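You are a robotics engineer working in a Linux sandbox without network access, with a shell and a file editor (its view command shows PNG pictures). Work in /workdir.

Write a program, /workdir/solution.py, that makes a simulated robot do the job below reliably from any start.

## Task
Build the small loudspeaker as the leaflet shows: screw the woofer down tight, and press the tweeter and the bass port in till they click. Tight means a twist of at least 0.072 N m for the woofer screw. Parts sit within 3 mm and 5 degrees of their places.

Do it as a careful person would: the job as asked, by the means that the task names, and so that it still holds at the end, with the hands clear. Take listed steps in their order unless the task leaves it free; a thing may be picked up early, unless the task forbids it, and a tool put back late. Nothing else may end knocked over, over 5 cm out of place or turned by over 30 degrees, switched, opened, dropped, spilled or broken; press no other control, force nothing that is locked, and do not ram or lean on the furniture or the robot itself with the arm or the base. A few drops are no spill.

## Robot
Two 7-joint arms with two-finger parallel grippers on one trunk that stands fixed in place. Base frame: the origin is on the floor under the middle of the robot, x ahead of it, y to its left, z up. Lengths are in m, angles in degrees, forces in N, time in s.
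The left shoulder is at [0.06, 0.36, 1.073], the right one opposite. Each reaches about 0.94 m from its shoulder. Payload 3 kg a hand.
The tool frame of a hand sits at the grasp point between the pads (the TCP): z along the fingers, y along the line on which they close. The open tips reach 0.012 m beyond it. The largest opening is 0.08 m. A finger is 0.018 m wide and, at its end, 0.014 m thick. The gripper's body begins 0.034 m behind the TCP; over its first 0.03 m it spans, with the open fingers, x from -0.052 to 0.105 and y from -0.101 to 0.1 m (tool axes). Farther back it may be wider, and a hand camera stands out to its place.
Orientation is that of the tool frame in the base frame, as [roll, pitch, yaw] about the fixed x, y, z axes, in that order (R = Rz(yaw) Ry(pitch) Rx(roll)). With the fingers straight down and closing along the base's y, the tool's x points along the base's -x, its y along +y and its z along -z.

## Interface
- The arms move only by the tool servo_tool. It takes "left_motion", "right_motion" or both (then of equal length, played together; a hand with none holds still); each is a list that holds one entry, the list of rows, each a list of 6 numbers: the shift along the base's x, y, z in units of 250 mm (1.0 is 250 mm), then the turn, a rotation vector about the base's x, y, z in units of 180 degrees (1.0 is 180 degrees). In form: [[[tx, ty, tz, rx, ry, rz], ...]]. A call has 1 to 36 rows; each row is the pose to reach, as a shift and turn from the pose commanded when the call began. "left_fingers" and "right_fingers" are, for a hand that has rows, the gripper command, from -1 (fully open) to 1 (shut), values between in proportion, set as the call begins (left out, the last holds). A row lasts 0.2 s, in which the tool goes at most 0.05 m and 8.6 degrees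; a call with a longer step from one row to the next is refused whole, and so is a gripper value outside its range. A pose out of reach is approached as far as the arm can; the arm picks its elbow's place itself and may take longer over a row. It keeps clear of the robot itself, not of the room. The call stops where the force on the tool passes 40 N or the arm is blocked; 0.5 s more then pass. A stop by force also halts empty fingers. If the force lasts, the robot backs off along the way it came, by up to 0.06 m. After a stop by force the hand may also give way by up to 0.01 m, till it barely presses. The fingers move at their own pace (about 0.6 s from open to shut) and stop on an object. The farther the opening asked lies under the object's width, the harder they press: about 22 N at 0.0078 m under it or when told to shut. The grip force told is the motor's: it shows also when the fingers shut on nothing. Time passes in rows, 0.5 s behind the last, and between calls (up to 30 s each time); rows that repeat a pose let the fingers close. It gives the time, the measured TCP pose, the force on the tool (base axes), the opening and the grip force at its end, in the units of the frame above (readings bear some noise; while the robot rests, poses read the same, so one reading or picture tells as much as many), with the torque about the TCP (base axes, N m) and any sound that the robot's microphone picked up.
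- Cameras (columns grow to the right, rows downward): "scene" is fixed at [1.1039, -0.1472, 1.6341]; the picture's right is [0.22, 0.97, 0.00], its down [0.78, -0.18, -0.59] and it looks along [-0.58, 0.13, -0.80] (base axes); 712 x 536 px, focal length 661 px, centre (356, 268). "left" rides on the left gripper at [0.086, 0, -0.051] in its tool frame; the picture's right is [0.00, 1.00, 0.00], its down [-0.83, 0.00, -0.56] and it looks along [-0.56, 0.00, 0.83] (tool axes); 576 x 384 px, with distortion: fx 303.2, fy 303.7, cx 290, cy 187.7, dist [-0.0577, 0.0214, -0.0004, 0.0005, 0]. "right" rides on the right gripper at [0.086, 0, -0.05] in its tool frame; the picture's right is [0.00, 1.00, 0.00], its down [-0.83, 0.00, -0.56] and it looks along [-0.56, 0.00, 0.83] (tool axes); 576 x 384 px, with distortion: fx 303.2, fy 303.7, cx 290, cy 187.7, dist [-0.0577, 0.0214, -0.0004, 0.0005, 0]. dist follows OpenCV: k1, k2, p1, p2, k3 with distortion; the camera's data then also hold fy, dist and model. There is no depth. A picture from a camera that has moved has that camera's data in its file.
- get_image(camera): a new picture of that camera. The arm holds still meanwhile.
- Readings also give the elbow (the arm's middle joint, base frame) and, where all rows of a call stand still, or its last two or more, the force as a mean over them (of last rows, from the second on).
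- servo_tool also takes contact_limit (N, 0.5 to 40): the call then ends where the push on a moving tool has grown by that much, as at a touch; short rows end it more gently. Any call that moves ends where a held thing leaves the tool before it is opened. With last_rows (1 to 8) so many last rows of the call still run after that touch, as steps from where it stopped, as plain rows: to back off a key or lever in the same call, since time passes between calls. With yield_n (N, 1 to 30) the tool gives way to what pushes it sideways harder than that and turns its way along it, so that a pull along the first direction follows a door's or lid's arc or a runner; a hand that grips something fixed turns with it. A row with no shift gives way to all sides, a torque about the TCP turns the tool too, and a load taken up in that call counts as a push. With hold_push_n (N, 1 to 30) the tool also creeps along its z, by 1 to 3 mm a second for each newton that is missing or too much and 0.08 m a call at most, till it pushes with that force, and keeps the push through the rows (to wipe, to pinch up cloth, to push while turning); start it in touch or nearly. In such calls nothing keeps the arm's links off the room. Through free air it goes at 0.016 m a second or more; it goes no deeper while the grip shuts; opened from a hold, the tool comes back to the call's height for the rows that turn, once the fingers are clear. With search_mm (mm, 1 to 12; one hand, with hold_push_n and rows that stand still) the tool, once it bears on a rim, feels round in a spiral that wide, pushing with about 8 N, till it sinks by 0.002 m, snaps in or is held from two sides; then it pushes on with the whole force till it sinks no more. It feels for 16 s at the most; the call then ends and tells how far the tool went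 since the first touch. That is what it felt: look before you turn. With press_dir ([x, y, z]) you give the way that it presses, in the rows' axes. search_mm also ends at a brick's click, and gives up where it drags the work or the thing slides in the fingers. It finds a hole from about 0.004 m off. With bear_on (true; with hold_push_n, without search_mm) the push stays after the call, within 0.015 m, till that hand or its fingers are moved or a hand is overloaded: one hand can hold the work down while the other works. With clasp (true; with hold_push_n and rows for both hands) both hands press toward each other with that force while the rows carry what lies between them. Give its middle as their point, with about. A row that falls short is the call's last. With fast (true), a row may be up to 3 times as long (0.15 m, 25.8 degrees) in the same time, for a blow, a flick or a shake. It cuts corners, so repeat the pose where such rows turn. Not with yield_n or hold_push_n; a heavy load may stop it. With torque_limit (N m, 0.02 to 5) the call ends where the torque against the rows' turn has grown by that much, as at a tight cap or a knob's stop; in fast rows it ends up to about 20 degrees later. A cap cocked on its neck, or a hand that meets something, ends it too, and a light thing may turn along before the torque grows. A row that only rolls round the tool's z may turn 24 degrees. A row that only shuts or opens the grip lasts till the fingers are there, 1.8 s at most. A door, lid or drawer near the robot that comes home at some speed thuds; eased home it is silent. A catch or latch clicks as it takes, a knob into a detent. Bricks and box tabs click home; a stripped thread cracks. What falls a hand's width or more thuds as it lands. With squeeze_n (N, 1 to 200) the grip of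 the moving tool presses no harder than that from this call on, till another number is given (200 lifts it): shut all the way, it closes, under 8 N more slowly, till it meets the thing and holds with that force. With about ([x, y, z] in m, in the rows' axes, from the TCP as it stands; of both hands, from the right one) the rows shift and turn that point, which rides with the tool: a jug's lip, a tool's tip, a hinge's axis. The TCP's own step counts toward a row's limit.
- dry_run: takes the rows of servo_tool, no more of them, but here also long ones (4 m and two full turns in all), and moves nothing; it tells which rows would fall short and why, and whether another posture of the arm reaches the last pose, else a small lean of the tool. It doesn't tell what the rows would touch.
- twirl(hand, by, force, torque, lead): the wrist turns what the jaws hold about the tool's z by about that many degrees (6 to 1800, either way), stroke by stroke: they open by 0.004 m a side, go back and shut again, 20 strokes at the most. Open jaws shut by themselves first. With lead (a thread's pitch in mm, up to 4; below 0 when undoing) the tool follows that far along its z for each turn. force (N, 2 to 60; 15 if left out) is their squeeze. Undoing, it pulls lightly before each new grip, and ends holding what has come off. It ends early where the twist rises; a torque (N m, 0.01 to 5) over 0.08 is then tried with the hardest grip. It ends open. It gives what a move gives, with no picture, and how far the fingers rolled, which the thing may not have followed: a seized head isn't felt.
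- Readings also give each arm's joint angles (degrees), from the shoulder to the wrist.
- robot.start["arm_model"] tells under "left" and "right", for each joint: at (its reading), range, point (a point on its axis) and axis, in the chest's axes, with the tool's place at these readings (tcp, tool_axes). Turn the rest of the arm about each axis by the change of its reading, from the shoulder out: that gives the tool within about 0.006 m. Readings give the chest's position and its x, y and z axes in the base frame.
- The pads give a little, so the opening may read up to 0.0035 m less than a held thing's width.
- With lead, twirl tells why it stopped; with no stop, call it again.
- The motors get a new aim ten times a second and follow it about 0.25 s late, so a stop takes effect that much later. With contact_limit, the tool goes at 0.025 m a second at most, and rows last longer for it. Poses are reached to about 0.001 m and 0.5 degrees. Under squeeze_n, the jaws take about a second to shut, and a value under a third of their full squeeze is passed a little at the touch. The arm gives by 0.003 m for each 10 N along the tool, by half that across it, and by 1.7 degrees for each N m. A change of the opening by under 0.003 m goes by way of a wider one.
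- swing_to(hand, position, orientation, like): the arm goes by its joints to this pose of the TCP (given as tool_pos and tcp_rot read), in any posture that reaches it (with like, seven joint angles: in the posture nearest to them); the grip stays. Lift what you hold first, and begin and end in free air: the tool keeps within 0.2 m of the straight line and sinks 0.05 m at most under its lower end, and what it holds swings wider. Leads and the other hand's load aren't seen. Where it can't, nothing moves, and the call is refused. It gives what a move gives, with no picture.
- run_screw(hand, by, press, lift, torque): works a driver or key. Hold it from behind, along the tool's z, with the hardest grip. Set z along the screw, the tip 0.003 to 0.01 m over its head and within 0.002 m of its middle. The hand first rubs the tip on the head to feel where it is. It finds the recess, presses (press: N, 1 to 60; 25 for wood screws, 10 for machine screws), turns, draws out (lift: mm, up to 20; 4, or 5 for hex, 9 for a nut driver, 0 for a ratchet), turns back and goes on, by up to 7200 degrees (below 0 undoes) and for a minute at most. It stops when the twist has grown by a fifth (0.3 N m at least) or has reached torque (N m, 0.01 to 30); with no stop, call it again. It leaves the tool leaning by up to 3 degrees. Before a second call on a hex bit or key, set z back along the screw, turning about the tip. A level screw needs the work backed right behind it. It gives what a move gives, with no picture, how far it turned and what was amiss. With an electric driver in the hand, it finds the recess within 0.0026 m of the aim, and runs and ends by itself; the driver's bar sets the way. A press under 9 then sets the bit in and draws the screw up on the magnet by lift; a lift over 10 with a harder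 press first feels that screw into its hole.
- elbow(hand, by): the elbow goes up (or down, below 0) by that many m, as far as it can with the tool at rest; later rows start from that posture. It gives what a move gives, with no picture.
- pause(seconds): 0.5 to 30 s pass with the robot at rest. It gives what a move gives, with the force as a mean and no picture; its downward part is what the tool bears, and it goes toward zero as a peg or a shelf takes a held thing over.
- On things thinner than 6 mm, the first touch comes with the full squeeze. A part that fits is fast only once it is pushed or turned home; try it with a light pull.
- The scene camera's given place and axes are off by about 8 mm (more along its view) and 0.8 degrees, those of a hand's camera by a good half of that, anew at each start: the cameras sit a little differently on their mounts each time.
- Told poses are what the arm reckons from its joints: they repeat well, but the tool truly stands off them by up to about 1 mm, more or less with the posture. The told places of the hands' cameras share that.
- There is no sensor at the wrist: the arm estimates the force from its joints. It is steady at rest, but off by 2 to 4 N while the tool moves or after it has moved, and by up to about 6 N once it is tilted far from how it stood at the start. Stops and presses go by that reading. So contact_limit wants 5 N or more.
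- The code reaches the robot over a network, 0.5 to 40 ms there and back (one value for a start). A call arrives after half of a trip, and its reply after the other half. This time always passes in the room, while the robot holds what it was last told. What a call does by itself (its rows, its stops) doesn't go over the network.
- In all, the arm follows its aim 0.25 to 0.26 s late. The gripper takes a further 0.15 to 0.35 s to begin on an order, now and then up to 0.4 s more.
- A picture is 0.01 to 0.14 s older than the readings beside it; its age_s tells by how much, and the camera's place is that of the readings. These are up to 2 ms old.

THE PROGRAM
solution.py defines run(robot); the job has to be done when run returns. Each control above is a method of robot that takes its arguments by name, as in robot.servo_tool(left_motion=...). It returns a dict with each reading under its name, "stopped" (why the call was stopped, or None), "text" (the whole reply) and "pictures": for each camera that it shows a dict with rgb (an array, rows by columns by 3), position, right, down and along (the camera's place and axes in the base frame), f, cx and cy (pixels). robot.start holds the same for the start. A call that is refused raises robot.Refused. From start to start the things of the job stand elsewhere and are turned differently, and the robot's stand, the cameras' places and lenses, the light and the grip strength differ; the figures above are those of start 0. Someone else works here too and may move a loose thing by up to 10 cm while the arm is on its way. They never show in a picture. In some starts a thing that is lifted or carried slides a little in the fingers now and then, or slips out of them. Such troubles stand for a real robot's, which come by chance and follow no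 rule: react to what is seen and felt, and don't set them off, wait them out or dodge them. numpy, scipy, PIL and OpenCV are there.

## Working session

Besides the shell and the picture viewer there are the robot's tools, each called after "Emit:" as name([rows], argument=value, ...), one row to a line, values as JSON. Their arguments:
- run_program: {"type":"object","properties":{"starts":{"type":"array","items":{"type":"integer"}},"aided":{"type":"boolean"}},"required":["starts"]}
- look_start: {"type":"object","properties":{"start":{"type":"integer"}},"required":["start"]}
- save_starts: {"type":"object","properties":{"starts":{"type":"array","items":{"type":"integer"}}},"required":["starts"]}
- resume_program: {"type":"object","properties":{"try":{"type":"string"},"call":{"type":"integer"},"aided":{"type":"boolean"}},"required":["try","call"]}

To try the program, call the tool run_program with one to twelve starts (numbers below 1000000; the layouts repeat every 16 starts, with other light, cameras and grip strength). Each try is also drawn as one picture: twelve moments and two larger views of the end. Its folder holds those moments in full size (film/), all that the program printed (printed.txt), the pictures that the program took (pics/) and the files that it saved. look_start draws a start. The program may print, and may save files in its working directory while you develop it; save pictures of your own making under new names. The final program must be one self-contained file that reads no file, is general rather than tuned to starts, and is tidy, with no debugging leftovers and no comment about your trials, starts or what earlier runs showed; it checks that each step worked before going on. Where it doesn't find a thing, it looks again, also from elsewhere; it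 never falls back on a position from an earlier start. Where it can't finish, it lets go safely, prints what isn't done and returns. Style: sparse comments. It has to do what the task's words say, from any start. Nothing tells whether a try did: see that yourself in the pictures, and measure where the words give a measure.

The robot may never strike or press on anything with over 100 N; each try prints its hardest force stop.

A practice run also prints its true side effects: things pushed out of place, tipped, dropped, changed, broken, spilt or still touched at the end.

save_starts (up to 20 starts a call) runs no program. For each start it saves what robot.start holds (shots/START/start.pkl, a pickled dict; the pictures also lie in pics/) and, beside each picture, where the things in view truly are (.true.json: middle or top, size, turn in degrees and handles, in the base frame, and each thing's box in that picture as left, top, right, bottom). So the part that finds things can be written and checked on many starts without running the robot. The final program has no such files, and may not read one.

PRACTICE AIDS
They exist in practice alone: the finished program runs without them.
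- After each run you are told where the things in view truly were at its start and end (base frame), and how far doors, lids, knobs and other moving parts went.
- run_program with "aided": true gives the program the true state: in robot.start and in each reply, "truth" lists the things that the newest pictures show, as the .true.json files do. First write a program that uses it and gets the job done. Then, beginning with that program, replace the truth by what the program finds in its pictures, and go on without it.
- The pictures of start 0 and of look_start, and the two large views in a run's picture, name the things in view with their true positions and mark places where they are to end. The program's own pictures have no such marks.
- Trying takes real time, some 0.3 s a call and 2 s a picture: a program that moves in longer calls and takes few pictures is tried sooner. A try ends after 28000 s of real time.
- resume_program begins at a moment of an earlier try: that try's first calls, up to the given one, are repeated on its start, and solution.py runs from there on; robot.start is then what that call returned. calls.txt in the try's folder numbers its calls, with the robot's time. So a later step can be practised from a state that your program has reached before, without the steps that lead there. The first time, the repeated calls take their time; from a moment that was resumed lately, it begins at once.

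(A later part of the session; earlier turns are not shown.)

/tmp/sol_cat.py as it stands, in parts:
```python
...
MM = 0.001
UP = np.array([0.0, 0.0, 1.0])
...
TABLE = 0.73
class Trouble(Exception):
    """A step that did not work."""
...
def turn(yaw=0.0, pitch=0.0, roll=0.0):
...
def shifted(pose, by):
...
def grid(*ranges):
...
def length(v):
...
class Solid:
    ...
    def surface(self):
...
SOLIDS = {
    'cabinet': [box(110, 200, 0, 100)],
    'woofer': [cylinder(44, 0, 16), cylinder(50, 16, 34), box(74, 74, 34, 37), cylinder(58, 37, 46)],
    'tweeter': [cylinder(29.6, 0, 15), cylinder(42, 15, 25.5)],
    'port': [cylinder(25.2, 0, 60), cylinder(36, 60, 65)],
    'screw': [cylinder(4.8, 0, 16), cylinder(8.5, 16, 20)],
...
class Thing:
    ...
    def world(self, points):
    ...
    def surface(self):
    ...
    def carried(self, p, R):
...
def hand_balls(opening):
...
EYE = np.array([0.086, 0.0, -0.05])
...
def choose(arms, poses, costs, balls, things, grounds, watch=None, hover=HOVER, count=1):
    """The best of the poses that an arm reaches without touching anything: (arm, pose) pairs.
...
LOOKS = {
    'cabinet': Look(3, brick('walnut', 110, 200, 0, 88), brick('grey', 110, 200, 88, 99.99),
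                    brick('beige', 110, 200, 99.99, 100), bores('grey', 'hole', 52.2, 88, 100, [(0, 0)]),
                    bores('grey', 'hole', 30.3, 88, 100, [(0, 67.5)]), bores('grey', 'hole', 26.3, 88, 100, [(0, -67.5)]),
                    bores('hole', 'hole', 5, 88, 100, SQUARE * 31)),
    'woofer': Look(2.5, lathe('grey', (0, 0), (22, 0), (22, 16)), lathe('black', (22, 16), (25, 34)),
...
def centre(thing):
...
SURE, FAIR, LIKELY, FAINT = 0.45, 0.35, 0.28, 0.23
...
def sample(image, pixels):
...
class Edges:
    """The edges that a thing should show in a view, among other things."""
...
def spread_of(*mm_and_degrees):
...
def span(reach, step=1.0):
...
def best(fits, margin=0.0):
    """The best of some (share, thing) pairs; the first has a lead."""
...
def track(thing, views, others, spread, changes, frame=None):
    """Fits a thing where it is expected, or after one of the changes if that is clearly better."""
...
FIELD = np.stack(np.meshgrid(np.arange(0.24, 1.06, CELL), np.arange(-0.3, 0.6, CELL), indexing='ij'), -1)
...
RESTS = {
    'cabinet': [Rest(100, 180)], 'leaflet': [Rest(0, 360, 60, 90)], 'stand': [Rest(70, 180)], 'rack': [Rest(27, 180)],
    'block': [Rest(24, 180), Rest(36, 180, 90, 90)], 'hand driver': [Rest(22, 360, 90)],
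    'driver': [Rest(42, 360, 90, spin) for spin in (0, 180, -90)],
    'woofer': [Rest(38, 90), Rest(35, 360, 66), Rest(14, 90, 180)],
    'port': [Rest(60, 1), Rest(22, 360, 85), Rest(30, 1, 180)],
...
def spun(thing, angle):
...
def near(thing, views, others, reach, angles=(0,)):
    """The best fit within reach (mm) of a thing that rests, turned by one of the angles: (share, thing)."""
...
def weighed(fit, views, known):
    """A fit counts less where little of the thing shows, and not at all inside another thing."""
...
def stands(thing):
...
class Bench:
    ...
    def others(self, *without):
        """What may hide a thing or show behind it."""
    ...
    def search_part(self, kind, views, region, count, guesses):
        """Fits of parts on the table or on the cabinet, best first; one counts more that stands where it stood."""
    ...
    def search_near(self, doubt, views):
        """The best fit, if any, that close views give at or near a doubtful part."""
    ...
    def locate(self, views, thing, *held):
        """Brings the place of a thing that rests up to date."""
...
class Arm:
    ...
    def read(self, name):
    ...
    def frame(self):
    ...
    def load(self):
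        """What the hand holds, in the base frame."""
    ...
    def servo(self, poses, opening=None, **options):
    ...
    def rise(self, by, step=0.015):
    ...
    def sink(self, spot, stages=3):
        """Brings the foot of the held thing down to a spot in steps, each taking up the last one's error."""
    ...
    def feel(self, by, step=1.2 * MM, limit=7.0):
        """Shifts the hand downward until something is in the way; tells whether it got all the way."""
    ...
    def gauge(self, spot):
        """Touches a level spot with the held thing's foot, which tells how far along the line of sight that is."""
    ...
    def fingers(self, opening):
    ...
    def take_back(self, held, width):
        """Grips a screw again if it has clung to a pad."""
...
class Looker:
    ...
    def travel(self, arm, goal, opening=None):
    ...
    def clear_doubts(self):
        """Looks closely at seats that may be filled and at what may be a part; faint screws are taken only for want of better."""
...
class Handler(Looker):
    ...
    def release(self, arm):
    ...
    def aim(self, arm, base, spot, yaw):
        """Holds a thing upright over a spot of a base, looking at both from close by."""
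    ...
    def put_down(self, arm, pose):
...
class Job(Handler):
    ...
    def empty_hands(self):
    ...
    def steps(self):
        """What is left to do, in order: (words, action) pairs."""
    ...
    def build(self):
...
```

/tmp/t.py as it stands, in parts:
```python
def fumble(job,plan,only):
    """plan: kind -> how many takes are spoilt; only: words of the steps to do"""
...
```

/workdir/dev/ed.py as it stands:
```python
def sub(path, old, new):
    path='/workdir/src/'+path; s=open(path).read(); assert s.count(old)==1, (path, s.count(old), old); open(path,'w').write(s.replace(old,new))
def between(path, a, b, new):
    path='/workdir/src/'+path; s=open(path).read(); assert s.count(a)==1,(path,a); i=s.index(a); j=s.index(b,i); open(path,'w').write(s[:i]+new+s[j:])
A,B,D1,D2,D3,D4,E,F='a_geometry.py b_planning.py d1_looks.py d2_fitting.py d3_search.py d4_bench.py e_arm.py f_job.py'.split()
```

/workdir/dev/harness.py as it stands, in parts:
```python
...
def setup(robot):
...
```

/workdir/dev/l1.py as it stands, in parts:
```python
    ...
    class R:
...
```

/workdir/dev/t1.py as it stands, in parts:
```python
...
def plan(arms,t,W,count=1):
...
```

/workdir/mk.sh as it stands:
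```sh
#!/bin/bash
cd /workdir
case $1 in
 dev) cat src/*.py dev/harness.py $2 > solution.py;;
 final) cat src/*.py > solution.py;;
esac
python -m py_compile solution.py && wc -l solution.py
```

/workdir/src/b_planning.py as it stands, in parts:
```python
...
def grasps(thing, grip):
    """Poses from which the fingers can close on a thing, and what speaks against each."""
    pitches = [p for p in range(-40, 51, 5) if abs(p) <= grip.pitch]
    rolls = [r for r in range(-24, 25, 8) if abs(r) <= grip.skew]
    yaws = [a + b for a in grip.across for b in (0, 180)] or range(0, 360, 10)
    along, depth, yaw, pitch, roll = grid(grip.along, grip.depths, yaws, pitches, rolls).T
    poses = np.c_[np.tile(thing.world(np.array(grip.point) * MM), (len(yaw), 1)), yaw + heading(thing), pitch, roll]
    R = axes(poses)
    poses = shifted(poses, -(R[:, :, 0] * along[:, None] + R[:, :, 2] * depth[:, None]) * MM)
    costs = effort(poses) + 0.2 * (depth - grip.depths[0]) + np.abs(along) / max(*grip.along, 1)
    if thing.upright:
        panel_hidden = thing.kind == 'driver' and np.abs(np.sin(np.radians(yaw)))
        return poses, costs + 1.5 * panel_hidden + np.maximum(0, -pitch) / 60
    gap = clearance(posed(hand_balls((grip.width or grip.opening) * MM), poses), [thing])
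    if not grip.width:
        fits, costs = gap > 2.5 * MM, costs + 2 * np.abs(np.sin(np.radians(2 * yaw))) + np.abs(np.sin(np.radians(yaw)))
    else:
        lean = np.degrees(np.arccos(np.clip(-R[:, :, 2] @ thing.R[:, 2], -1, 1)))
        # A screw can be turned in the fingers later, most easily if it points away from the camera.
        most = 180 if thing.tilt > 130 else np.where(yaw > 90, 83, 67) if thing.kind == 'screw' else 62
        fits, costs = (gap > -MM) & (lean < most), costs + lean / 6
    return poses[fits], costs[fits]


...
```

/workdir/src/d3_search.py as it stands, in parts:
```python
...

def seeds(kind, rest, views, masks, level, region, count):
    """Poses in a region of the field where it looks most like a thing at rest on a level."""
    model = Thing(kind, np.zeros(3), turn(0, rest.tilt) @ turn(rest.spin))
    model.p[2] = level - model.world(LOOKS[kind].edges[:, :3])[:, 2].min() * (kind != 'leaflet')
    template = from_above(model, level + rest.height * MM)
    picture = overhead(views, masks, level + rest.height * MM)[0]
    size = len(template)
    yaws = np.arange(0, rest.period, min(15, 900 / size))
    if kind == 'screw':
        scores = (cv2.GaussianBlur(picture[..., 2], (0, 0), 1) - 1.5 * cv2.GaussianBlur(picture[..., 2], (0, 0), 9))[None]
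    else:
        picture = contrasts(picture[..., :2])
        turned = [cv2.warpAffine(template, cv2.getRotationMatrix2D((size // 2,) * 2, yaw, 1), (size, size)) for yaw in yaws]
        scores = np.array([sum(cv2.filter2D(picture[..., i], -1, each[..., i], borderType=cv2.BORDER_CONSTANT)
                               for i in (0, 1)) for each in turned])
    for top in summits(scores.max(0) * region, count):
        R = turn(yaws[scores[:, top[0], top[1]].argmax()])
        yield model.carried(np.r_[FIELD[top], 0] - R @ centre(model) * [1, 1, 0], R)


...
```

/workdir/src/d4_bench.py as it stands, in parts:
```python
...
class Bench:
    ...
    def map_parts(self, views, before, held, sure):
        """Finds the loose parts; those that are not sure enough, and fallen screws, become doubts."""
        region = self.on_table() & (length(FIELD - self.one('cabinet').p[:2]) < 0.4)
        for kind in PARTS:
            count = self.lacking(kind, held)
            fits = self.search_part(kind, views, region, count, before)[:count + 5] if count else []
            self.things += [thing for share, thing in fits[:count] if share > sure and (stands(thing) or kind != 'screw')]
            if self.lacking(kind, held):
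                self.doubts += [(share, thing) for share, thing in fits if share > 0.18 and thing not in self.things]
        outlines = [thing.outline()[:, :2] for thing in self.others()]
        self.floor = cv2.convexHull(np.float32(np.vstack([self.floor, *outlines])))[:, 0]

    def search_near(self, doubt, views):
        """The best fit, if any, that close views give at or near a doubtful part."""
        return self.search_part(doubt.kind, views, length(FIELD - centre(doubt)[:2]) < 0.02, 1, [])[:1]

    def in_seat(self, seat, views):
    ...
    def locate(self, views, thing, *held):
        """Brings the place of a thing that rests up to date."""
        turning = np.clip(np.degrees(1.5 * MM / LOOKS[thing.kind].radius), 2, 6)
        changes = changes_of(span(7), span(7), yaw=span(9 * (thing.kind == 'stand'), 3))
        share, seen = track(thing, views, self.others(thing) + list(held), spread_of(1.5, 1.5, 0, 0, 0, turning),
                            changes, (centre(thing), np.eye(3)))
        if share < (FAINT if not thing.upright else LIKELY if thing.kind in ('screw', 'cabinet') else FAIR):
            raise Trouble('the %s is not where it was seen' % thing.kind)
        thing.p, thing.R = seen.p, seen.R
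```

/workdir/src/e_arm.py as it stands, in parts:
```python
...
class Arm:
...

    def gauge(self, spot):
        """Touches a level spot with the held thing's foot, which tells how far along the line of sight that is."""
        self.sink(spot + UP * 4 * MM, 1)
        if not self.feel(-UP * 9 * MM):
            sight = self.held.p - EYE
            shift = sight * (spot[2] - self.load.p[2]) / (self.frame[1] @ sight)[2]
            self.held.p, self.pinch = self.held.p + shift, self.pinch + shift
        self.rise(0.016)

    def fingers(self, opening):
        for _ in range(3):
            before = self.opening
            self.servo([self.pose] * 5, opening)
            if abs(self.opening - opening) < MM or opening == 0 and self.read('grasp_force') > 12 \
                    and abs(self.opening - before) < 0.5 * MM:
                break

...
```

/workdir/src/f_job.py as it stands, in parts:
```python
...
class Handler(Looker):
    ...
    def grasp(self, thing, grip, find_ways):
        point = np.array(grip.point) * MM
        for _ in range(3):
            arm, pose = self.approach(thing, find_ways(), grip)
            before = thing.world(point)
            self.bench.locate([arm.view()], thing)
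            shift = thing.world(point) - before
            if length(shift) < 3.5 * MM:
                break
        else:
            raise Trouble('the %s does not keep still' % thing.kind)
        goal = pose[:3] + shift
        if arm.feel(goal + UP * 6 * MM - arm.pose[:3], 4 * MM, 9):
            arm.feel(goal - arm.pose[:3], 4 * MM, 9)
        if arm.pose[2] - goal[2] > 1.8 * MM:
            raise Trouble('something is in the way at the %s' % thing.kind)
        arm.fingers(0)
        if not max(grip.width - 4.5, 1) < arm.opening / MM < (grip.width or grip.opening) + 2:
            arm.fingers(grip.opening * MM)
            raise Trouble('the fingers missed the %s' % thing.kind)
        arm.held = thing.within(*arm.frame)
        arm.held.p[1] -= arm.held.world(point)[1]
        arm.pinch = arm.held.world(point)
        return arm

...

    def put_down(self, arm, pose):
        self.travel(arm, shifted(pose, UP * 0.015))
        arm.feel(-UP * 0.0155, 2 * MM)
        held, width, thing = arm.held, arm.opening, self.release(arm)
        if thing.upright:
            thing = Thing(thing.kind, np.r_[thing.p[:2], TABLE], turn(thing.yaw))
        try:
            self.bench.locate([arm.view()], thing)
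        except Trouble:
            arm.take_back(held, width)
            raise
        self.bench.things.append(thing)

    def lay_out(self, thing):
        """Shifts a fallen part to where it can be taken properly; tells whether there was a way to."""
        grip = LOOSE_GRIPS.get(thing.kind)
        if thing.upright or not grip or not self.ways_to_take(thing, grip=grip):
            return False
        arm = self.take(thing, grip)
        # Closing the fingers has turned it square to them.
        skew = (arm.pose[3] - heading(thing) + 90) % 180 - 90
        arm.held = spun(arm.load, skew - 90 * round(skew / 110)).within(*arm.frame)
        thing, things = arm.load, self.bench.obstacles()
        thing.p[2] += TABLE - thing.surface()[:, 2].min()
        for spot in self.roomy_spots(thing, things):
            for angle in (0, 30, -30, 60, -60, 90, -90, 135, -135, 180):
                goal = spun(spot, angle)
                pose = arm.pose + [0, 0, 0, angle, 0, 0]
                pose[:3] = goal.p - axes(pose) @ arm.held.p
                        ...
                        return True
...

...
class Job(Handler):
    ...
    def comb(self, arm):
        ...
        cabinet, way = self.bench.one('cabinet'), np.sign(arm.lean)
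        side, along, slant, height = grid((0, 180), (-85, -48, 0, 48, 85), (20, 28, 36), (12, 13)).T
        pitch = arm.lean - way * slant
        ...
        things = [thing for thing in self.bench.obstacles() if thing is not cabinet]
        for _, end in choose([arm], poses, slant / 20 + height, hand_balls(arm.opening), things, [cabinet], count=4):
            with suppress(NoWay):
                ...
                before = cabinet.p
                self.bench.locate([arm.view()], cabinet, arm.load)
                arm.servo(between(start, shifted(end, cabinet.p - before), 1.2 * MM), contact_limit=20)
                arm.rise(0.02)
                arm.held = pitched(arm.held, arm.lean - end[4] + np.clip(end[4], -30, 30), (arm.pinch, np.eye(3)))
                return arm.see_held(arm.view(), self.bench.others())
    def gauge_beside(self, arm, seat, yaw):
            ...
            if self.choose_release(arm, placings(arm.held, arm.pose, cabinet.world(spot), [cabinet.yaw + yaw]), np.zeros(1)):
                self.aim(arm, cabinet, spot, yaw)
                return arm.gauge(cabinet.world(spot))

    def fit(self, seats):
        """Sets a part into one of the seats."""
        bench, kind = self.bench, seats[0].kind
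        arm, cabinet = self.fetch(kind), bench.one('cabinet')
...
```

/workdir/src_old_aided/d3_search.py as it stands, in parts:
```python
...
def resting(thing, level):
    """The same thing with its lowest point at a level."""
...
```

```bash
cd /workdir; cat dev/se2.py; echo -----; cat dev/se3.py; echo ----; cat dev/sd.py; echo ---; cat dev/l1.py; echo ---; cat src/d1_looks.py; ls /tmp/sd.pkl
```

```text
from se import *
MM=.001
def cover(v,thing):
    canvas=np.zeros(v.grey.shape,np.uint8)
    for solid in S.SOLIDS[thing.kind]: cv2.fillConvexPoly(canvas,cv2.convexHull(np.int32(v.pixels(thing.world(solid.surface())).round())),1)
    return np.argwhere(canvas)[:,::-1]
def llr(v,others,t,base,mode):
    g=np.log(v.grey+10)
    if mode==0: s=np.hypot(v.slopes[...,0],v.slopes[...,2])/v.level
    elif mode==1:
        b=g-cv2.GaussianBlur(g,(0,0),2.5); s=np.sqrt(cv2.GaussianBlur(b*b,(0,0),1))
    elif mode==2: s=v.tones[...,2]*5
    a=s*s/(s*s+t*t)-base
    known=np.zeros(g.shape,np.uint8)
    for o in others:
        e=S.Edges(v,o,[x for x in others if x is not o])
        for u in e.at: cv2.circle(known,tuple(np.int32(u)),7,1,-1)
    return np.float32(a*(1-known)*v.mask(others,LEVEL)),s
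def hyps(p,level):
    for rest in S.RESTS['screw']:
        for yaw in range(0,360,10) if rest.tilt==81 else (0,):
            m=S.Thing('screw',np.zeros(3),S.turn(yaw,rest.tilt)); m.p[2]=level-m.world(S.LOOKS['screw'].edges[:,:3])[:,2].min(); m.p[:2]+=p[:2]-S.centre(m)[:2]; yield m
SH=S.grid(S.span(18,1.5),S.span(18,1.5),(0,))*MM
def find(c,t,base,mode):
    global LEVEL
    LEVEL=S.TABLE+.1*(c['p'][2]>.8); maps=[llr(v,c['O'],t,base,mode)[0] for v in c['V']]; out=[]
    for m in hyps(c['p'],LEVEL):
        tot=0
        for v,a in zip(c['V'],maps):
            px=cover(v,m)[::3]; cen=S.centre(m)
            if len(px): tot=tot+S.sample(a,px[None]+(v.pixels(cen+SH)-v.pixels(cen))[:,None]).sum(1)*3*(S.length(cen-v.eye)/v.focal[0]/MM)**2
        out.append((np.max(tot)/100,S.replace(m,p=m.p+SH[np.argmax(tot)])))
    return out
if __name__=='__main__':
  for mode,t,base in ((0,.02,.4),(0,.03,.3),(1,.015,.4),(1,.025,.3),(1,.025,.45),(1,.04,.3),(2,.015,.35)):
    ok=[];neg=[];bad=[];errs=[]
    for i,c in enumerate(C):
        s,m=max(find(c,t,base,mode),key=lambda x:x[0])
        if not c['t']: neg.append(s); continue
        e=S.length(S.centre(m)[:2]-c['t']['centre'][:2])*1000
        if e<4.5 and abs(m.tilt-c['t'].get('tilt',0))<20: ok.append(s); errs.append(e)
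        else: bad.append(i)
    print(mode,t,base,'ok',len(ok),'bad',bad,'pos',np.percentile(ok,[0,5,20,50]).round(2).tolist(),'neg',np.percentile(neg,[50,80,95,100]).round(2).tolist(),'err %.1f'%np.mean(errs),flush=True)
-----
from se2 import *
import se2
R=[]
for i,c in enumerate(C):
    out=find(c,.04,.35,1); V,O=c['V'],c['O']
    lying=sorted(out[1:-1],key=lambda x:-x[0]); cand=[out[0],out[-1],lying[0]]+[x for x in lying if x[1].R[:,2]@lying[0][1].R[:,2]<0][:1]
    maps=[llr(v,O,.04,.35,1)[0] for v in V]; rows=[]
    for s,m in cand:
        sh,f=S.near(m,V,O,2,(-8,0,8) if m.tilt>20 and m.tilt<100 else (0,))
        n=sum(len(S.Edges(v,f,O)) for v in V)
        s2=sum(a[tuple(cover(v,f)[:,::-1].T)].sum()*(S.length(S.centre(f)-v.eye)/v.focal[0]/MM)**2 for v,a in zip(V,maps))/100
        e=S.length(S.centre(f)[:2]-c['t']['centre'][:2])*1000 if c['t'] else -1
        rows.append((s,s2,sh,n,e,f.tilt))
    R.append(rows)
    if i in [1,2,4,6,7,9,11,16,18,19,22,32,33,65,70,99,100,104,108,115,121,134,136,140]: print(i,c['run'],c['t'].get('tilt',0),round(c['t']['centre'][2]*1000),' | '.join('%.2f %.2f %.2f n%d e%.0f'%r[:5] for r in rows))
pickle.dump(R,open('/tmp/se3.pkl','wb'))
----
from sp import *
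out=[]
for run,ns in pairs(['047','048','049','05']):
    try: j,V,p,t=prep(run,ns)
    except Exception as e: print(run,ns,repr(e)); continue
    pics=[]
    for v,n in zip(V,ns):
        pic=dict(pk(run,n)['pic']); u=np.clip(v.pixels(p).round().astype(int)-90,0,v.size-180)
        pic['rgb']=pic['rgb'][u[1]:u[1]+180,u[0]:u[0]+180].copy(); pic['cx']-=u[0]; pic['cy']-=u[1]
        pics.append((pic,v.mount.copy(),v.eye.copy(),[(f.kind,f.p,f.R) for f in v.fingers]))
    out.append(dict(run=run,ns=ns,pics=pics,p=p,t=t,others=[(f.kind,f.p,f.R) for f in j.bench.others()]))
pickle.dump(out,open('/tmp/sd.pkl','wb'))
import collections; print(collections.Counter((c['t'] and (round(c['t'].get('tilt',0)/30),c['t']['centre'][2]>.8)) for c in out))
---
from h1 import *
def job_of(run,n):
    d=pk(run,n); st=pickle.load(open('/workdir/shots/%s/start.pkl'%run.split('start')[1],'rb'))
    class R:
        start=st
        class Refused(Exception): pass
    j=S.Job(R); j.readings.update(d['last']); s=d['state']; b=j.bench; T=lambda t:t and S.Thing(*t)
    b.things=[T(t) for t in s['things']]; b.corners,b.floor=s['corners'],s['floor']; b.filled,b.fast,j.tried=({S.SEATS[i] for i in s[k]} for k in('filled','fast','tried'))
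    for a,h,p,m in zip(j.arms,s['held'],s['pinch'],s['mounts']): a.held,a.pinch=T(h),p; a.mount[:]=m
    return j,d
if __name__=='__main__':
    j,d=job_of('043_start15',10); t=j.bench.one('port'); print(t.p,t.R[:,2],t.tilt)
    g=S.LOOSE_GRIPS['port']; P,c=S.grasps(t,g); print(len(P)); H=S.posed(S.hand_balls(.08),P); ok=S.clearance(H,[j.bench.table])>.0015; print(ok.sum())
    for o in j.bench.obstacles(t):
        k=S.clearance(H,[o])>.004; print(o.kind,o.p,(k&ok).sum())
    ok&=S.clearance(H,j.bench.obstacles(t))>.004; print(ok.sum())
---


# ---------------------------------------------------------------- what things look like

# Brightness and warmth (red less blue); metal may show as anything.
PAINTS = {'grey': (0.55, 0.05), 'black': (0.1, 0.0), 'hole': (0.1, 0.0), 'beige': (1.0, 0.15), 'yellow': (0.55, 0.75),
          'wood': (0.66, 0.44), 'walnut': (0.32, 0.25), 'red': (0.3, 0.5), 'metal': (0.6, 0.0), 'finger': (0.0, 0.0)}
COLOURS = np.array(list(PAINTS.values()))
GREY, METAL, FINGER = (list(PAINTS).index(name) for name in ('grey', 'metal', 'finger'))


def lathe(paint, *profile, at=(0, 0)):
    """The bands of a turned shape, from (radius, height) pairs in mm."""
    return [(paint, (*at, r0, z0, r1, z1 + 0.01 * (z0 == z1))) for (r0, z0), (r1, z1) in zip(profile, profile[1:])]


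def bores(wall, floor, across, low, high, places):
    """Holes through a brick; one without a floor is open below."""
    return [face for at in places for face in lathe(wall, (across / 2, high), (across / 2, low), at=at)
            + (lathe(floor, (across / 2, low), (0, low), at=at) if floor else [])]


def brick(paint, *size, at=(0, 0)):
    return [(paint, box(*size, at))]


class Look:
    """A thing's painted faces and the edges that they may show."""

    def __init__(self, spacing, *groups):
        faces = sorted(sum(groups, []), key=lambda face: isinstance(face[1], Solid))
        self.paints = np.array([list(PAINTS).index(paint) for paint, _ in faces])
        self.bands = np.array([shape for _, shape in faces if not isinstance(shape, Solid)]).reshape(-1, 6) * MM
        bricks = [shape for _, shape in faces if isinstance(shape, Solid)]
        self.middles = np.array([shape.middle for shape in bricks]).reshape(-1, 3)
        self.halves = np.array([shape.half for shape in bricks]).reshape(-1, 3)
        self.holes = self.bands[(self.bands[:, 2] == self.bands[:, 4]) & (self.bands[:, 3] > self.bands[:, 5]), :3]
        self.spacing = spacing * MM
        edges = []
        for x, y, r, z in np.unique(np.vstack([self.bands[:, :4], self.bands[:, [0, 1, 4, 5]]]), axis=0):
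            if r:
                angles = np.linspace(0, 2 * np.pi, max(12, int(2 * np.pi * r / self.spacing)), endpoint=False)
                c, s = np.cos(angles), np.sin(angles)
                edges.append(np.c_[x + r * c, y + r * s, z + 0 * c, -s, c, 0 * c])
        for middle, half in zip(self.middles, self.halves):
            edges += [self.line(middle + a * half, middle + b * half)
                      for a, b in itertools.combinations(CORNERS, 2) if a @ b == 1]
        edges = np.vstack(edges)
        self.edges = edges[np.sort(np.unique(edges[:, :3].round(4), axis=0, return_index=True)[1])]
        low, high = self.edges[:, :3].min(0), self.edges[:, :3].max(0)
        self.centre, self.radius = (low + high) / 2, length(high - low) / 2

    def line(self, a, b):
        count = int(length(b - a) / self.spacing) + 1
        points = a + np.outer(np.arange(count) + 0.5, b - a) / count
        return np.c_[points, np.tile((b - a) / length(b - a), (count, 1))]

    def contours(self, eye):
        """Points and directions of the edges, with the limbs of the round faces as seen from eye."""
        edges = [self.edges]
        for x, y, r0, z0, r1, z1 in self.bands[np.abs(self.bands[:, 5] - self.bands[:, 3]) > 1.5 * MM]:
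            share = (r0 + (r1 - r0) * (eye[2] - z0) / (z1 - z0)) / np.hypot(eye[0] - x, eye[1] - y)
            for side in (-1, 1) if abs(share) < 1 else ():
                angle = np.arctan2(eye[1] - y, eye[0] - x) + side * np.arccos(share)
                edges.append(self.line(*(np.array([x + r * np.cos(angle), y + r * np.sin(angle), z])
                                         for r, z in ((r0, z0), (r1, z1)))))
        return np.hsplit(np.vstack(edges), 2)

    def cast(self, eye, rays):
        """How far along each ray the first face lies, and which one it is."""
        x, y, r0, z0, r1, z1 = self.bands.T
        dx, dy, dz = rays.T[..., None]
        slope = (r1 - r0) / (z1 - z0)
        r = r0 + slope * (eye[2] - z0)
        a = dx ** 2 + dy ** 2 - (slope * dz) ** 2
        b = (eye[0] - x) * dx + (eye[1] - y) * dy - r * slope * dz
        with np.errstate(all='ignore'):
            root = np.sqrt(b * b - a * ((eye[0] - x) ** 2 + (eye[1] - y) ** 2 - r * r))
            both = np.array([root - b, -root - b]) / a
            z = eye[2] + both * dz
            bands = np.where((both > 0) & ((z - z0) * (z - z1) <= 0), both, np.inf).min(0)
            middle, half = (self.middles - eye) / rays[:, None], np.abs(self.halves / rays[:, None])
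            enter, leave = (middle - half).max(2), (middle + half).min(2)
        solid = (enter < leave) & (enter > 0)
        for x, y, r in self.holes:
            solid &= np.hypot(eye[0] + enter * dx - x, eye[1] + enter * dy - y) > r
        depths = np.c_[bands, np.where(solid, enter, np.inf)]
        return depths.min(1), depths.argmin(1)


SQUARE = grid((-1, 1), (-1, 1))
LOOKS = {
    'cabinet': Look(3, brick('walnut', 110, 200, 0, 88), brick('grey', 110, 200, 88, 99.99),
                    brick('beige', 110, 200, 99.99, 100), bores('grey', 'hole', 52.2, 88, 100, [(0, 0)]),
                    bores('grey', 'hole', 30.3, 88, 100, [(0, 67.5)]), bores('grey', 'hole', 26.3, 88, 100, [(0, -67.5)]),
                    bores('hole', 'hole', 5, 88, 100, SQUARE * 31)),
    'woofer': Look(2.5, lathe('grey', (0, 0), (22, 0), (22, 16)), lathe('black', (22, 16), (25, 34)),
                   brick('black', 74, 74, 34, 37), bores('black', None, 6, 34, 37, SQUARE * 31),
                   lathe('black', (29, 37), (29, 45), (26.5, 46.5), (22.5, 44)), lathe('yellow', (22.5, 44), (8, 37.8)),
                   lathe('black', (8, 37.8), (6.5, 40.2), (3.5, 42), (0, 42.7))),
    'tweeter': Look(2, lathe('grey', (0, 0), (14.8, 0), (14.8, 15.2)),
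                    lathe('black', (14.8, 15.2), (21, 15.2), (21, 25), (19.7, 25.7), (10, 19.4)),
                    lathe('grey', (10, 19.4), (7.8, 22.5), (4, 24.5), (0, 25.3))),
    'port': Look(2, lathe('black', (0, 0), (12.6, 0), (12.6, 60.2), (17.9, 60.2), (17.9, 65), (0, 65))),
    'screw': Look(0.8, lathe('metal', (0, 0), (2.4, 0), (2.4, 16), (4.25, 16), (4.25, 19.1), (3.6, 20), (2.6, 20), (0, 18))),
    'driver': Look(2.5, lathe('metal', (0, 0), (2.9, 5), (2.9, 92.5)), lathe('black', (2.9, 92.5), (14, 92.5), (14, 115.5)),
                   brick('yellow', 41.6, 31, 115.5, 217.5), brick('yellow', 31, 41.6, 115.5, 217.5),
                   *[lathe('yellow', (0, 116), (5.3, 116), (5.3, 217), (0, 217), at=at) for at in SQUARE * 15.5],
                   brick('black', 41.62, 26.4, 125.4, 190.3), brick('red', 7.5, 18, 99.3, 107.3, at=(0, -22))),
    'stand': Look(3, brick('wood', 105, 70, 0, 70), bores('hole', 'hole', 10, 60, 70, [(0, 0)])),
    'block': Look(3, brick('wood', 144, 36, 0, 24), bores('hole', 'hole', 4.7, 14, 24, grid((-54, -18, 18, 54), (0,)))),
    'hand driver': Look(3, lathe('yellow', (0, 0), (9, 1), (14, 8), (16, 18)),
                        lathe('black', (16, 18), (16, 45), (11, 78)), lathe('yellow', (11, 78), (12, 98), (3, 103)),
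                        lathe('metal', (2.5, 103), (2.5, 195), (0, 204))),
    'rack': Look(4, brick('wood', 116, 208, 0, 27)),
    'leaflet': Look(6, brick('beige', 426, 308, 0, 2, at=(0, 158))),
    'finger': Look(9, brick('finger', 20, 16, -10, 13, at=(0, 7.5)), brick('finger', 23, 26, -45, -6, at=(0, 18))),
}


def centre(thing):
    return thing.world(LOOKS[thing.kind].centre)
/tmp/sd.pkl
```

```bash
cd /workdir; cp -r src /tmp/src_bak_0305; cat > dev/e_tmp.py <<'EOF'
from ed import *
# region score for screws
sub(D3,'''def seeds(kind, rest, views, masks, level, region, count):
    """Poses in a region of the field where it looks most like a thing at rest on a level."""
    model = Thing(kind, np.zeros(3), turn(0, rest.tilt) @ turn(rest.spin))
    model.p[2] = level - model.world(LOOKS[kind].edges[:, :3])[:, 2].min() * (kind != 'leaflet')
''','''def resting(kind, rest, level, spot=(0, 0)):
    """A thing at rest on a level, with its centre over a spot."""
    model = Thing(kind, np.zeros(3), turn(0, rest.tilt) @ turn(rest.spin))
    height = level - model.world(LOOKS[kind].edges[:, :3])[:, 2].min() * (kind != 'leaflet')
    return replace(model, p=np.r_[spot - centre(model)[:2], height])


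def seeds(kind, rest, views, masks, level, region, count):
    """Poses in a region of the field where it looks most like a thing at rest on a level."""
    model = resting(kind, rest, level)
''')
sub(D3,'''        R = turn(yaws[scores[:, top[0], top[1]].argmax()])
        yield model.carried(np.r_[FIELD[top], 0] - R @ centre(model) * [1, 1, 0], R)
''','''        yield model.carried(np.r_[FIELD[top], 0], turn(yaws[scores[:, top[0], top[1]].argmax()]))
''')
s=open('/workdir/src/'+D3).read()
s+='''

def glints(view, known, level):
    """Positive where a close view shows the fine contrasts of bare metal, negative where it is plain."""
    bright = view.tones[..., 0]
    power = cv2.GaussianBlur((bright - cv2.GaussianBlur(bright, (0, 0), 2.5)) ** 2, (0, 0), 1)
    mask = view.mask(known, level)
    for thing in known:
        for pixel in Edges(view, thing, [other for other in known if other is not thing]).at:
            cv2.circle(mask, tuple(np.int32(pixel)), 7, 0, -1)
    return (power / (power + 0.04 ** 2) - 0.35) * mask


def covered(screw, views, images, shifts):
    """How much of the views' glints a screw covers (square cm) after each of some shifts."""
    total, middle = np.zeros(len(shifts)), centre(screw)
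    for view, image in zip(views, images):
        canvas = np.zeros(image.shape, np.uint8)
        for solid in SOLIDS['screw']:
            cv2.fillConvexPoly(canvas, cv2.convexHull(np.int32(view.pixels(screw.world(solid.surface())).round())), 1)
        pixels = np.argwhere(canvas)[:, ::-1] + (view.pixels(middle + shifts) - view.pixels(middle))[:, None]
        if pixels.size:
            total += sample(image, pixels).sum(1) * (100 * length(middle - view.eye) / view.focal[0]) ** 2
    return total


def level_of(thing):
    return TABLE + 0.1 * (centre(thing)[2] > TABLE + 0.08)


def fit_fallen(groups, views, known, reach):
    """The best fit of a screw within reach (mm) of any pose in some groups, judged by its edges and its glints."""
    images = [glints(view, known, level_of(groups[0][0])) for view in views]
    shifts, fits = grid(span(reach, 1.5), span(reach, 1.5), (0,)) * MM, []
    for group in groups:
        scores = np.array([covered(screw, views, images, shifts) for screw in group])
        pose, shift = np.unravel_index(scores.argmax(), scores.shape)
        start = replace(group[pose], p=group[pose].p + shifts[shift])
        share, screw = weighed(near(start, views, known, 2, (-8, 0, 8) if len(group) > 1 else (0,)), views, known)
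        fits.append((share and share + 0.15 * covered(screw, views, images, np.zeros((1, 3)))[0] - 0.07, screw))
    return best(fits)
'''
open('/workdir/src/'+D3,'w').write(s)
sub(D4,'''        return self.search_part(doubt.kind, views, length(FIELD - centre(doubt)[:2]) < 0.02, 1, [])[:1]
''','''        spot = centre(doubt)[:2]
        if doubt.kind != 'screw':
            return self.search_part(doubt.kind, views, length(FIELD - spot) < 0.02, 1, [])[:1]
        standing, lying, on_head = (resting('screw', rest, level_of(doubt), spot) for rest in RESTS['screw'])
        groups = [[spun(lying, angle) for angle in range(first, first + 90, 10)] for first in range(0, 360, 90)]
        return [fit_fallen([[standing], [on_head], *groups], views, self.others(), 18)]
''')
sub(D4,'''        """Finds the loose parts; those that are not sure enough, and fallen screws, become doubts."""
        region =''','''        """Finds the loose parts; those that are not sure enough, and screws that have moved, become doubts."""
        def plain(screw):
            return stands(screw) and (not len(self.floor) or any(length(screw.p - old.p) < 4 * MM for old in before))

        region =''')
sub(D4,'''if share > sure and (stands(thing) or kind != 'screw')]''','''if share > sure and (kind != 'screw' or plain(thing))]''')
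sub(D4,'''        share, seen = track(thing, views, self.others(thing) + list(held), spread_of(1.5, 1.5, 0, 0, 0, turning),
                            changes, (centre(thing), np.eye(3)))
        if share < (FAINT''','''        others = self.others(thing) + list(held)
        if thing.kind == 'screw' and not thing.upright:
            share, seen = fit_fallen([[spun(thing, angle) for angle in span(10, 10)]], views, others, 6)
        else:
            share, seen = track(thing, views, others, spread_of(1.5, 1.5, 0, 0, 0, turning), changes, (centre(thing), np.eye(3)))
        if share < (FAINT''')
# loose grip keeps the head between the pads
sub(B,'''        fits, costs = gap > 2.5 * MM, costs + 2 * np.abs(np.sin(np.radians(2 * yaw))) + np.abs(np.sin(np.radians(yaw)))
''','''        head_off = np.abs(((thing.world(UP * 0.018) - poses[:, :3]) * R[:, :, 0]).sum(1)) * (thing.kind == 'screw')
        fits = (gap > 2.5 * MM) & (head_off < 6.5 * MM)
        costs += 2 * np.abs(np.sin(np.radians(2 * yaw))) + np.abs(np.sin(np.radians(yaw)))
''')
sub(F,'''            raise Trouble('something is in the way at the %s' % thing.kind)
''','''            raise Trouble('something is in the way at the %s' % thing.kind)
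        if thing.kind == 'screw' and 45 < thing.tilt < 130:
            arm.feel(-UP * 3 * MM, limit=5)
''')
between(F,'''    def put_down(self''','''    def lay_out''','''    def put_down(self, arm, pose):
        self.travel(arm, shifted(pose, UP * 0.015))
        arm.feel(-UP * (0.03 if arm.held.kind == 'screw' else 0.0155), 2 * MM)
        held, width, thing = arm.held, arm.opening, self.release(arm)
        if not thing.upright:
            self.bench.doubts.append((0, thing))
            return self.clear_doubts()
        thing = Thing(thing.kind, np.r_[thing.p[:2], TABLE], turn(thing.yaw))
        try:
            self.bench.locate([arm.view()], thing)
        except Trouble:
            arm.take_back(held, width)
            raise
        self.bench.things.append(thing)

''')
between(E,'''    def gauge(self''','''    def fingers''','''    def gauge(self, spot):
        """Touches a level spot with the held thing's foot, which tells how far along the line of sight that is.

        Tells whether the thing is held about as thought."""
        self.sink(spot + UP * 4 * MM, 1)
        touched = not self.feel(-UP * 10 * MM)
        sight = self.held.p - EYE
        shift = sight * (spot[2] - self.load.p[2]) / (self.frame[1] @ sight)[2]
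        self.rise(0.016)
        if touched and length(shift) < 6 * MM:
            self.held.p, self.pinch = self.held.p + shift, self.pinch + shift
            return True
        return False

''')
sub(E,'''self.servo([self.pose] * 5, opening)''','''self.servo([self.pose] * 5, opening, squeeze_n=200)''')
sub(F,'''                self.aim(arm, cabinet, spot, yaw)
                return arm.gauge(cabinet.world(spot))
''','''                self.aim(arm, cabinet, spot, yaw)
                if arm.gauge(cabinet.world(spot)):
                    return
                self.empty_hands()
                raise Trouble('the screw sat askew in the fingers')
''')
sub(F,'''(20, 28, 36), (12, 13)).T''','''(20, 28, 36), range(8, 14)).T''')
sub(F,'''        for _, end in choose([arm], poses, slant / 20 + height, hand_balls(arm.opening), things, [cabinet], count=4):''',
'''        costs = slant / 20 + height / 2 + np.abs(along) / 60
        for _, end in choose([arm], poses, costs, hand_balls(arm.opening), things, [cabinet], count=4):''')
sub(F,'''                self.bench.locate([arm.view()], cabinet, arm.load)
                arm.servo(between(start, shifted(end, cabinet.p - before), 1.2 * MM), contact_limit=20)
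                arm.rise(0.02)
''','''                with suppress(Trouble):
                    self.bench.locate([arm.view()], cabinet, arm.load)
                arm.servo([start] * 4, squeeze_n=4)
                arm.servo(between(start, shifted(end, cabinet.p - before), 1.2 * MM), contact_limit=20)
                arm.fingers(0)
                arm.rise(0.02)
''')
EOF
cd dev; python e_tmp.py; cd ..; ./mk.sh final; cat dev/h1.py | head -30
cat > dev/se5.py <<'EOF'
from se import *
import time
ok=[];neg=[];bad=[];errs=[];t0=time.time()
for i,c in enumerate(C):
    b=S.Bench(); b.others=lambda *a:c['O']
    lv=S.TABLE+.1*(c['p'][2]>.8)
    s,m=b.search_near(S.resting('screw',S.RESTS['screw'][1],lv,c['p'][:2]),c['V'])[0]
    if not c['t']: neg.append(s); continue
    e=S.length(S.centre(m)[:2]-c['t']['centre'][:2])*1000
    if e<4.5 and abs(m.tilt-c['t'].get('tilt',0))<20: ok.append(s); errs.append(e)
    else: bad.append((i,round(s,2),round(e),round(m.tilt),c['t'].get('tilt',0)))
print('ok',len(ok),'bad',bad,'pos',np.percentile(ok,[0,5,20,50]).round(2).tolist(),'neg',len(neg),np.percentile(neg,[50,80,90,95,100]).round(2).tolist(),'err %.1f'%np.mean(errs),'time',(time.time()-t0)/len(C))
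EOF
cd dev; python se5.py
```

```text
2068 solution.py
from show import *
def scene(d):
    st=d['state']; b=S.Bench(); b.things=[S.Thing(*t) for t in st['things']]; b.filled={S.SEATS[i] for i in st['filled']}; b.fast={S.SEATS[i] for i in st['fast']}; return b
def ov(d,v,t,others,k=5,r=36):
    c=v.pixels(t.world([0,0,.01])[None])[0].astype(int); x0,y0=c[0]-r,max(c[1]-r,0)
    im=d['pic']['rgb'][y0:y0+2*r,x0:x0+2*r][...,::-1]; im=cv2.resize(np.uint8(255*(im/255.)**.7),None,fx=k,fy=k,interpolation=cv2.INTER_CUBIC)
    e=S.Edges(v,t,others); o,s=e.peaks(); m=(s*np.exp(-.5*o**2)).max(1)
    for u,x in zip(e.at,m): cv2.circle(im,tuple(int(c) for c in np.round((u-[x0,y0]+.5)*k-.5)),1,(0,255,0) if x>.4 else (0,0,255),-1)
    return np.ascontiguousarray(im[::-1,::-1])
if __name__=='__main__':
  ims=[]
  for n in map(int,sys.argv[2:]):
    d=pk(sys.argv[1],n); v,i=mkview(d); b=scene(d); p,R,w=tool(d); h=held_of(d,i); pin=d['state']['pinch'][i]
    fr=p+R@pin,R; O=b.others()
    fits=[S.refine(S.nudged(h,S.spread_of(0,0,0,r,q,0),*fr),[v],O,S.spread_of(1,.5,2,2,2,1),fr) for r in range(-16,17,4) for q in (-6,0,6)]
    print(n,'true tilt',true_screw(d,p)['tilt'],'pinch',pin*1000)
    for s,t in sorted(fits,key=lambda f:-f[0])[:4]:
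        w=t.within(p,R); print('   %.2f tilt %.1f'%(s,t.tilt),'tip',w.p*1000,'head',w.world([0,0,.018])*1000)
    ims+=[ov(d,v,h,O),ov(d,v,S.best(fits)[1],O)]
  tile(ims,4,'/tmp/show.png')
ok 94 bad [(11, np.float64(0.29), 13, 81, 81), (124, np.float64(0.36), 5, 81, 81), (134, np.float64(0.25), 14, 81, 0), (136, np.float64(0.23), 18, 174, 0)] pos [0.28, 0.38, 0.41, 0.46] neg 53 [0.16, 0.22, 0.24, 0.26, 0.46] err 1.3 time 0.5440647286295102
```

```bash
cd /workdir; cat > dev/fumble1.py <<'EOF'

def run(robot):
    """topples one screw, then sets only that one in"""
    job=setup(robot); plan={'screw':1}; fumble(job,plan,['woofer','screws in']); first=[]
    al=Bench.all; steps=Job.steps
    def only(b,kind):
        r=al(b,kind)
        if kind=='screw' and sys._getframe(1).f_code.co_name=='fetch':
            if not first: first.extend(t.p.copy() for t in r)
            elif not plan['screw']: return [t for t in r if not t.upright or min(length(t.p-p) for p in first)>.004] or r
        return r
    Bench.all=only
    Job.steps=lambda s:[] if len(s.bench.filled)>1 else steps(s)
    job.build(); print('calls',REC.k,'t',job.readings['t'])
STOP_AFTER=3
EOF
cat dev/fumble.py dev/fumble1.py > /tmp/t.py; ./mk.sh dev /tmp/t.py
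```

```text
2186 solution.py
```

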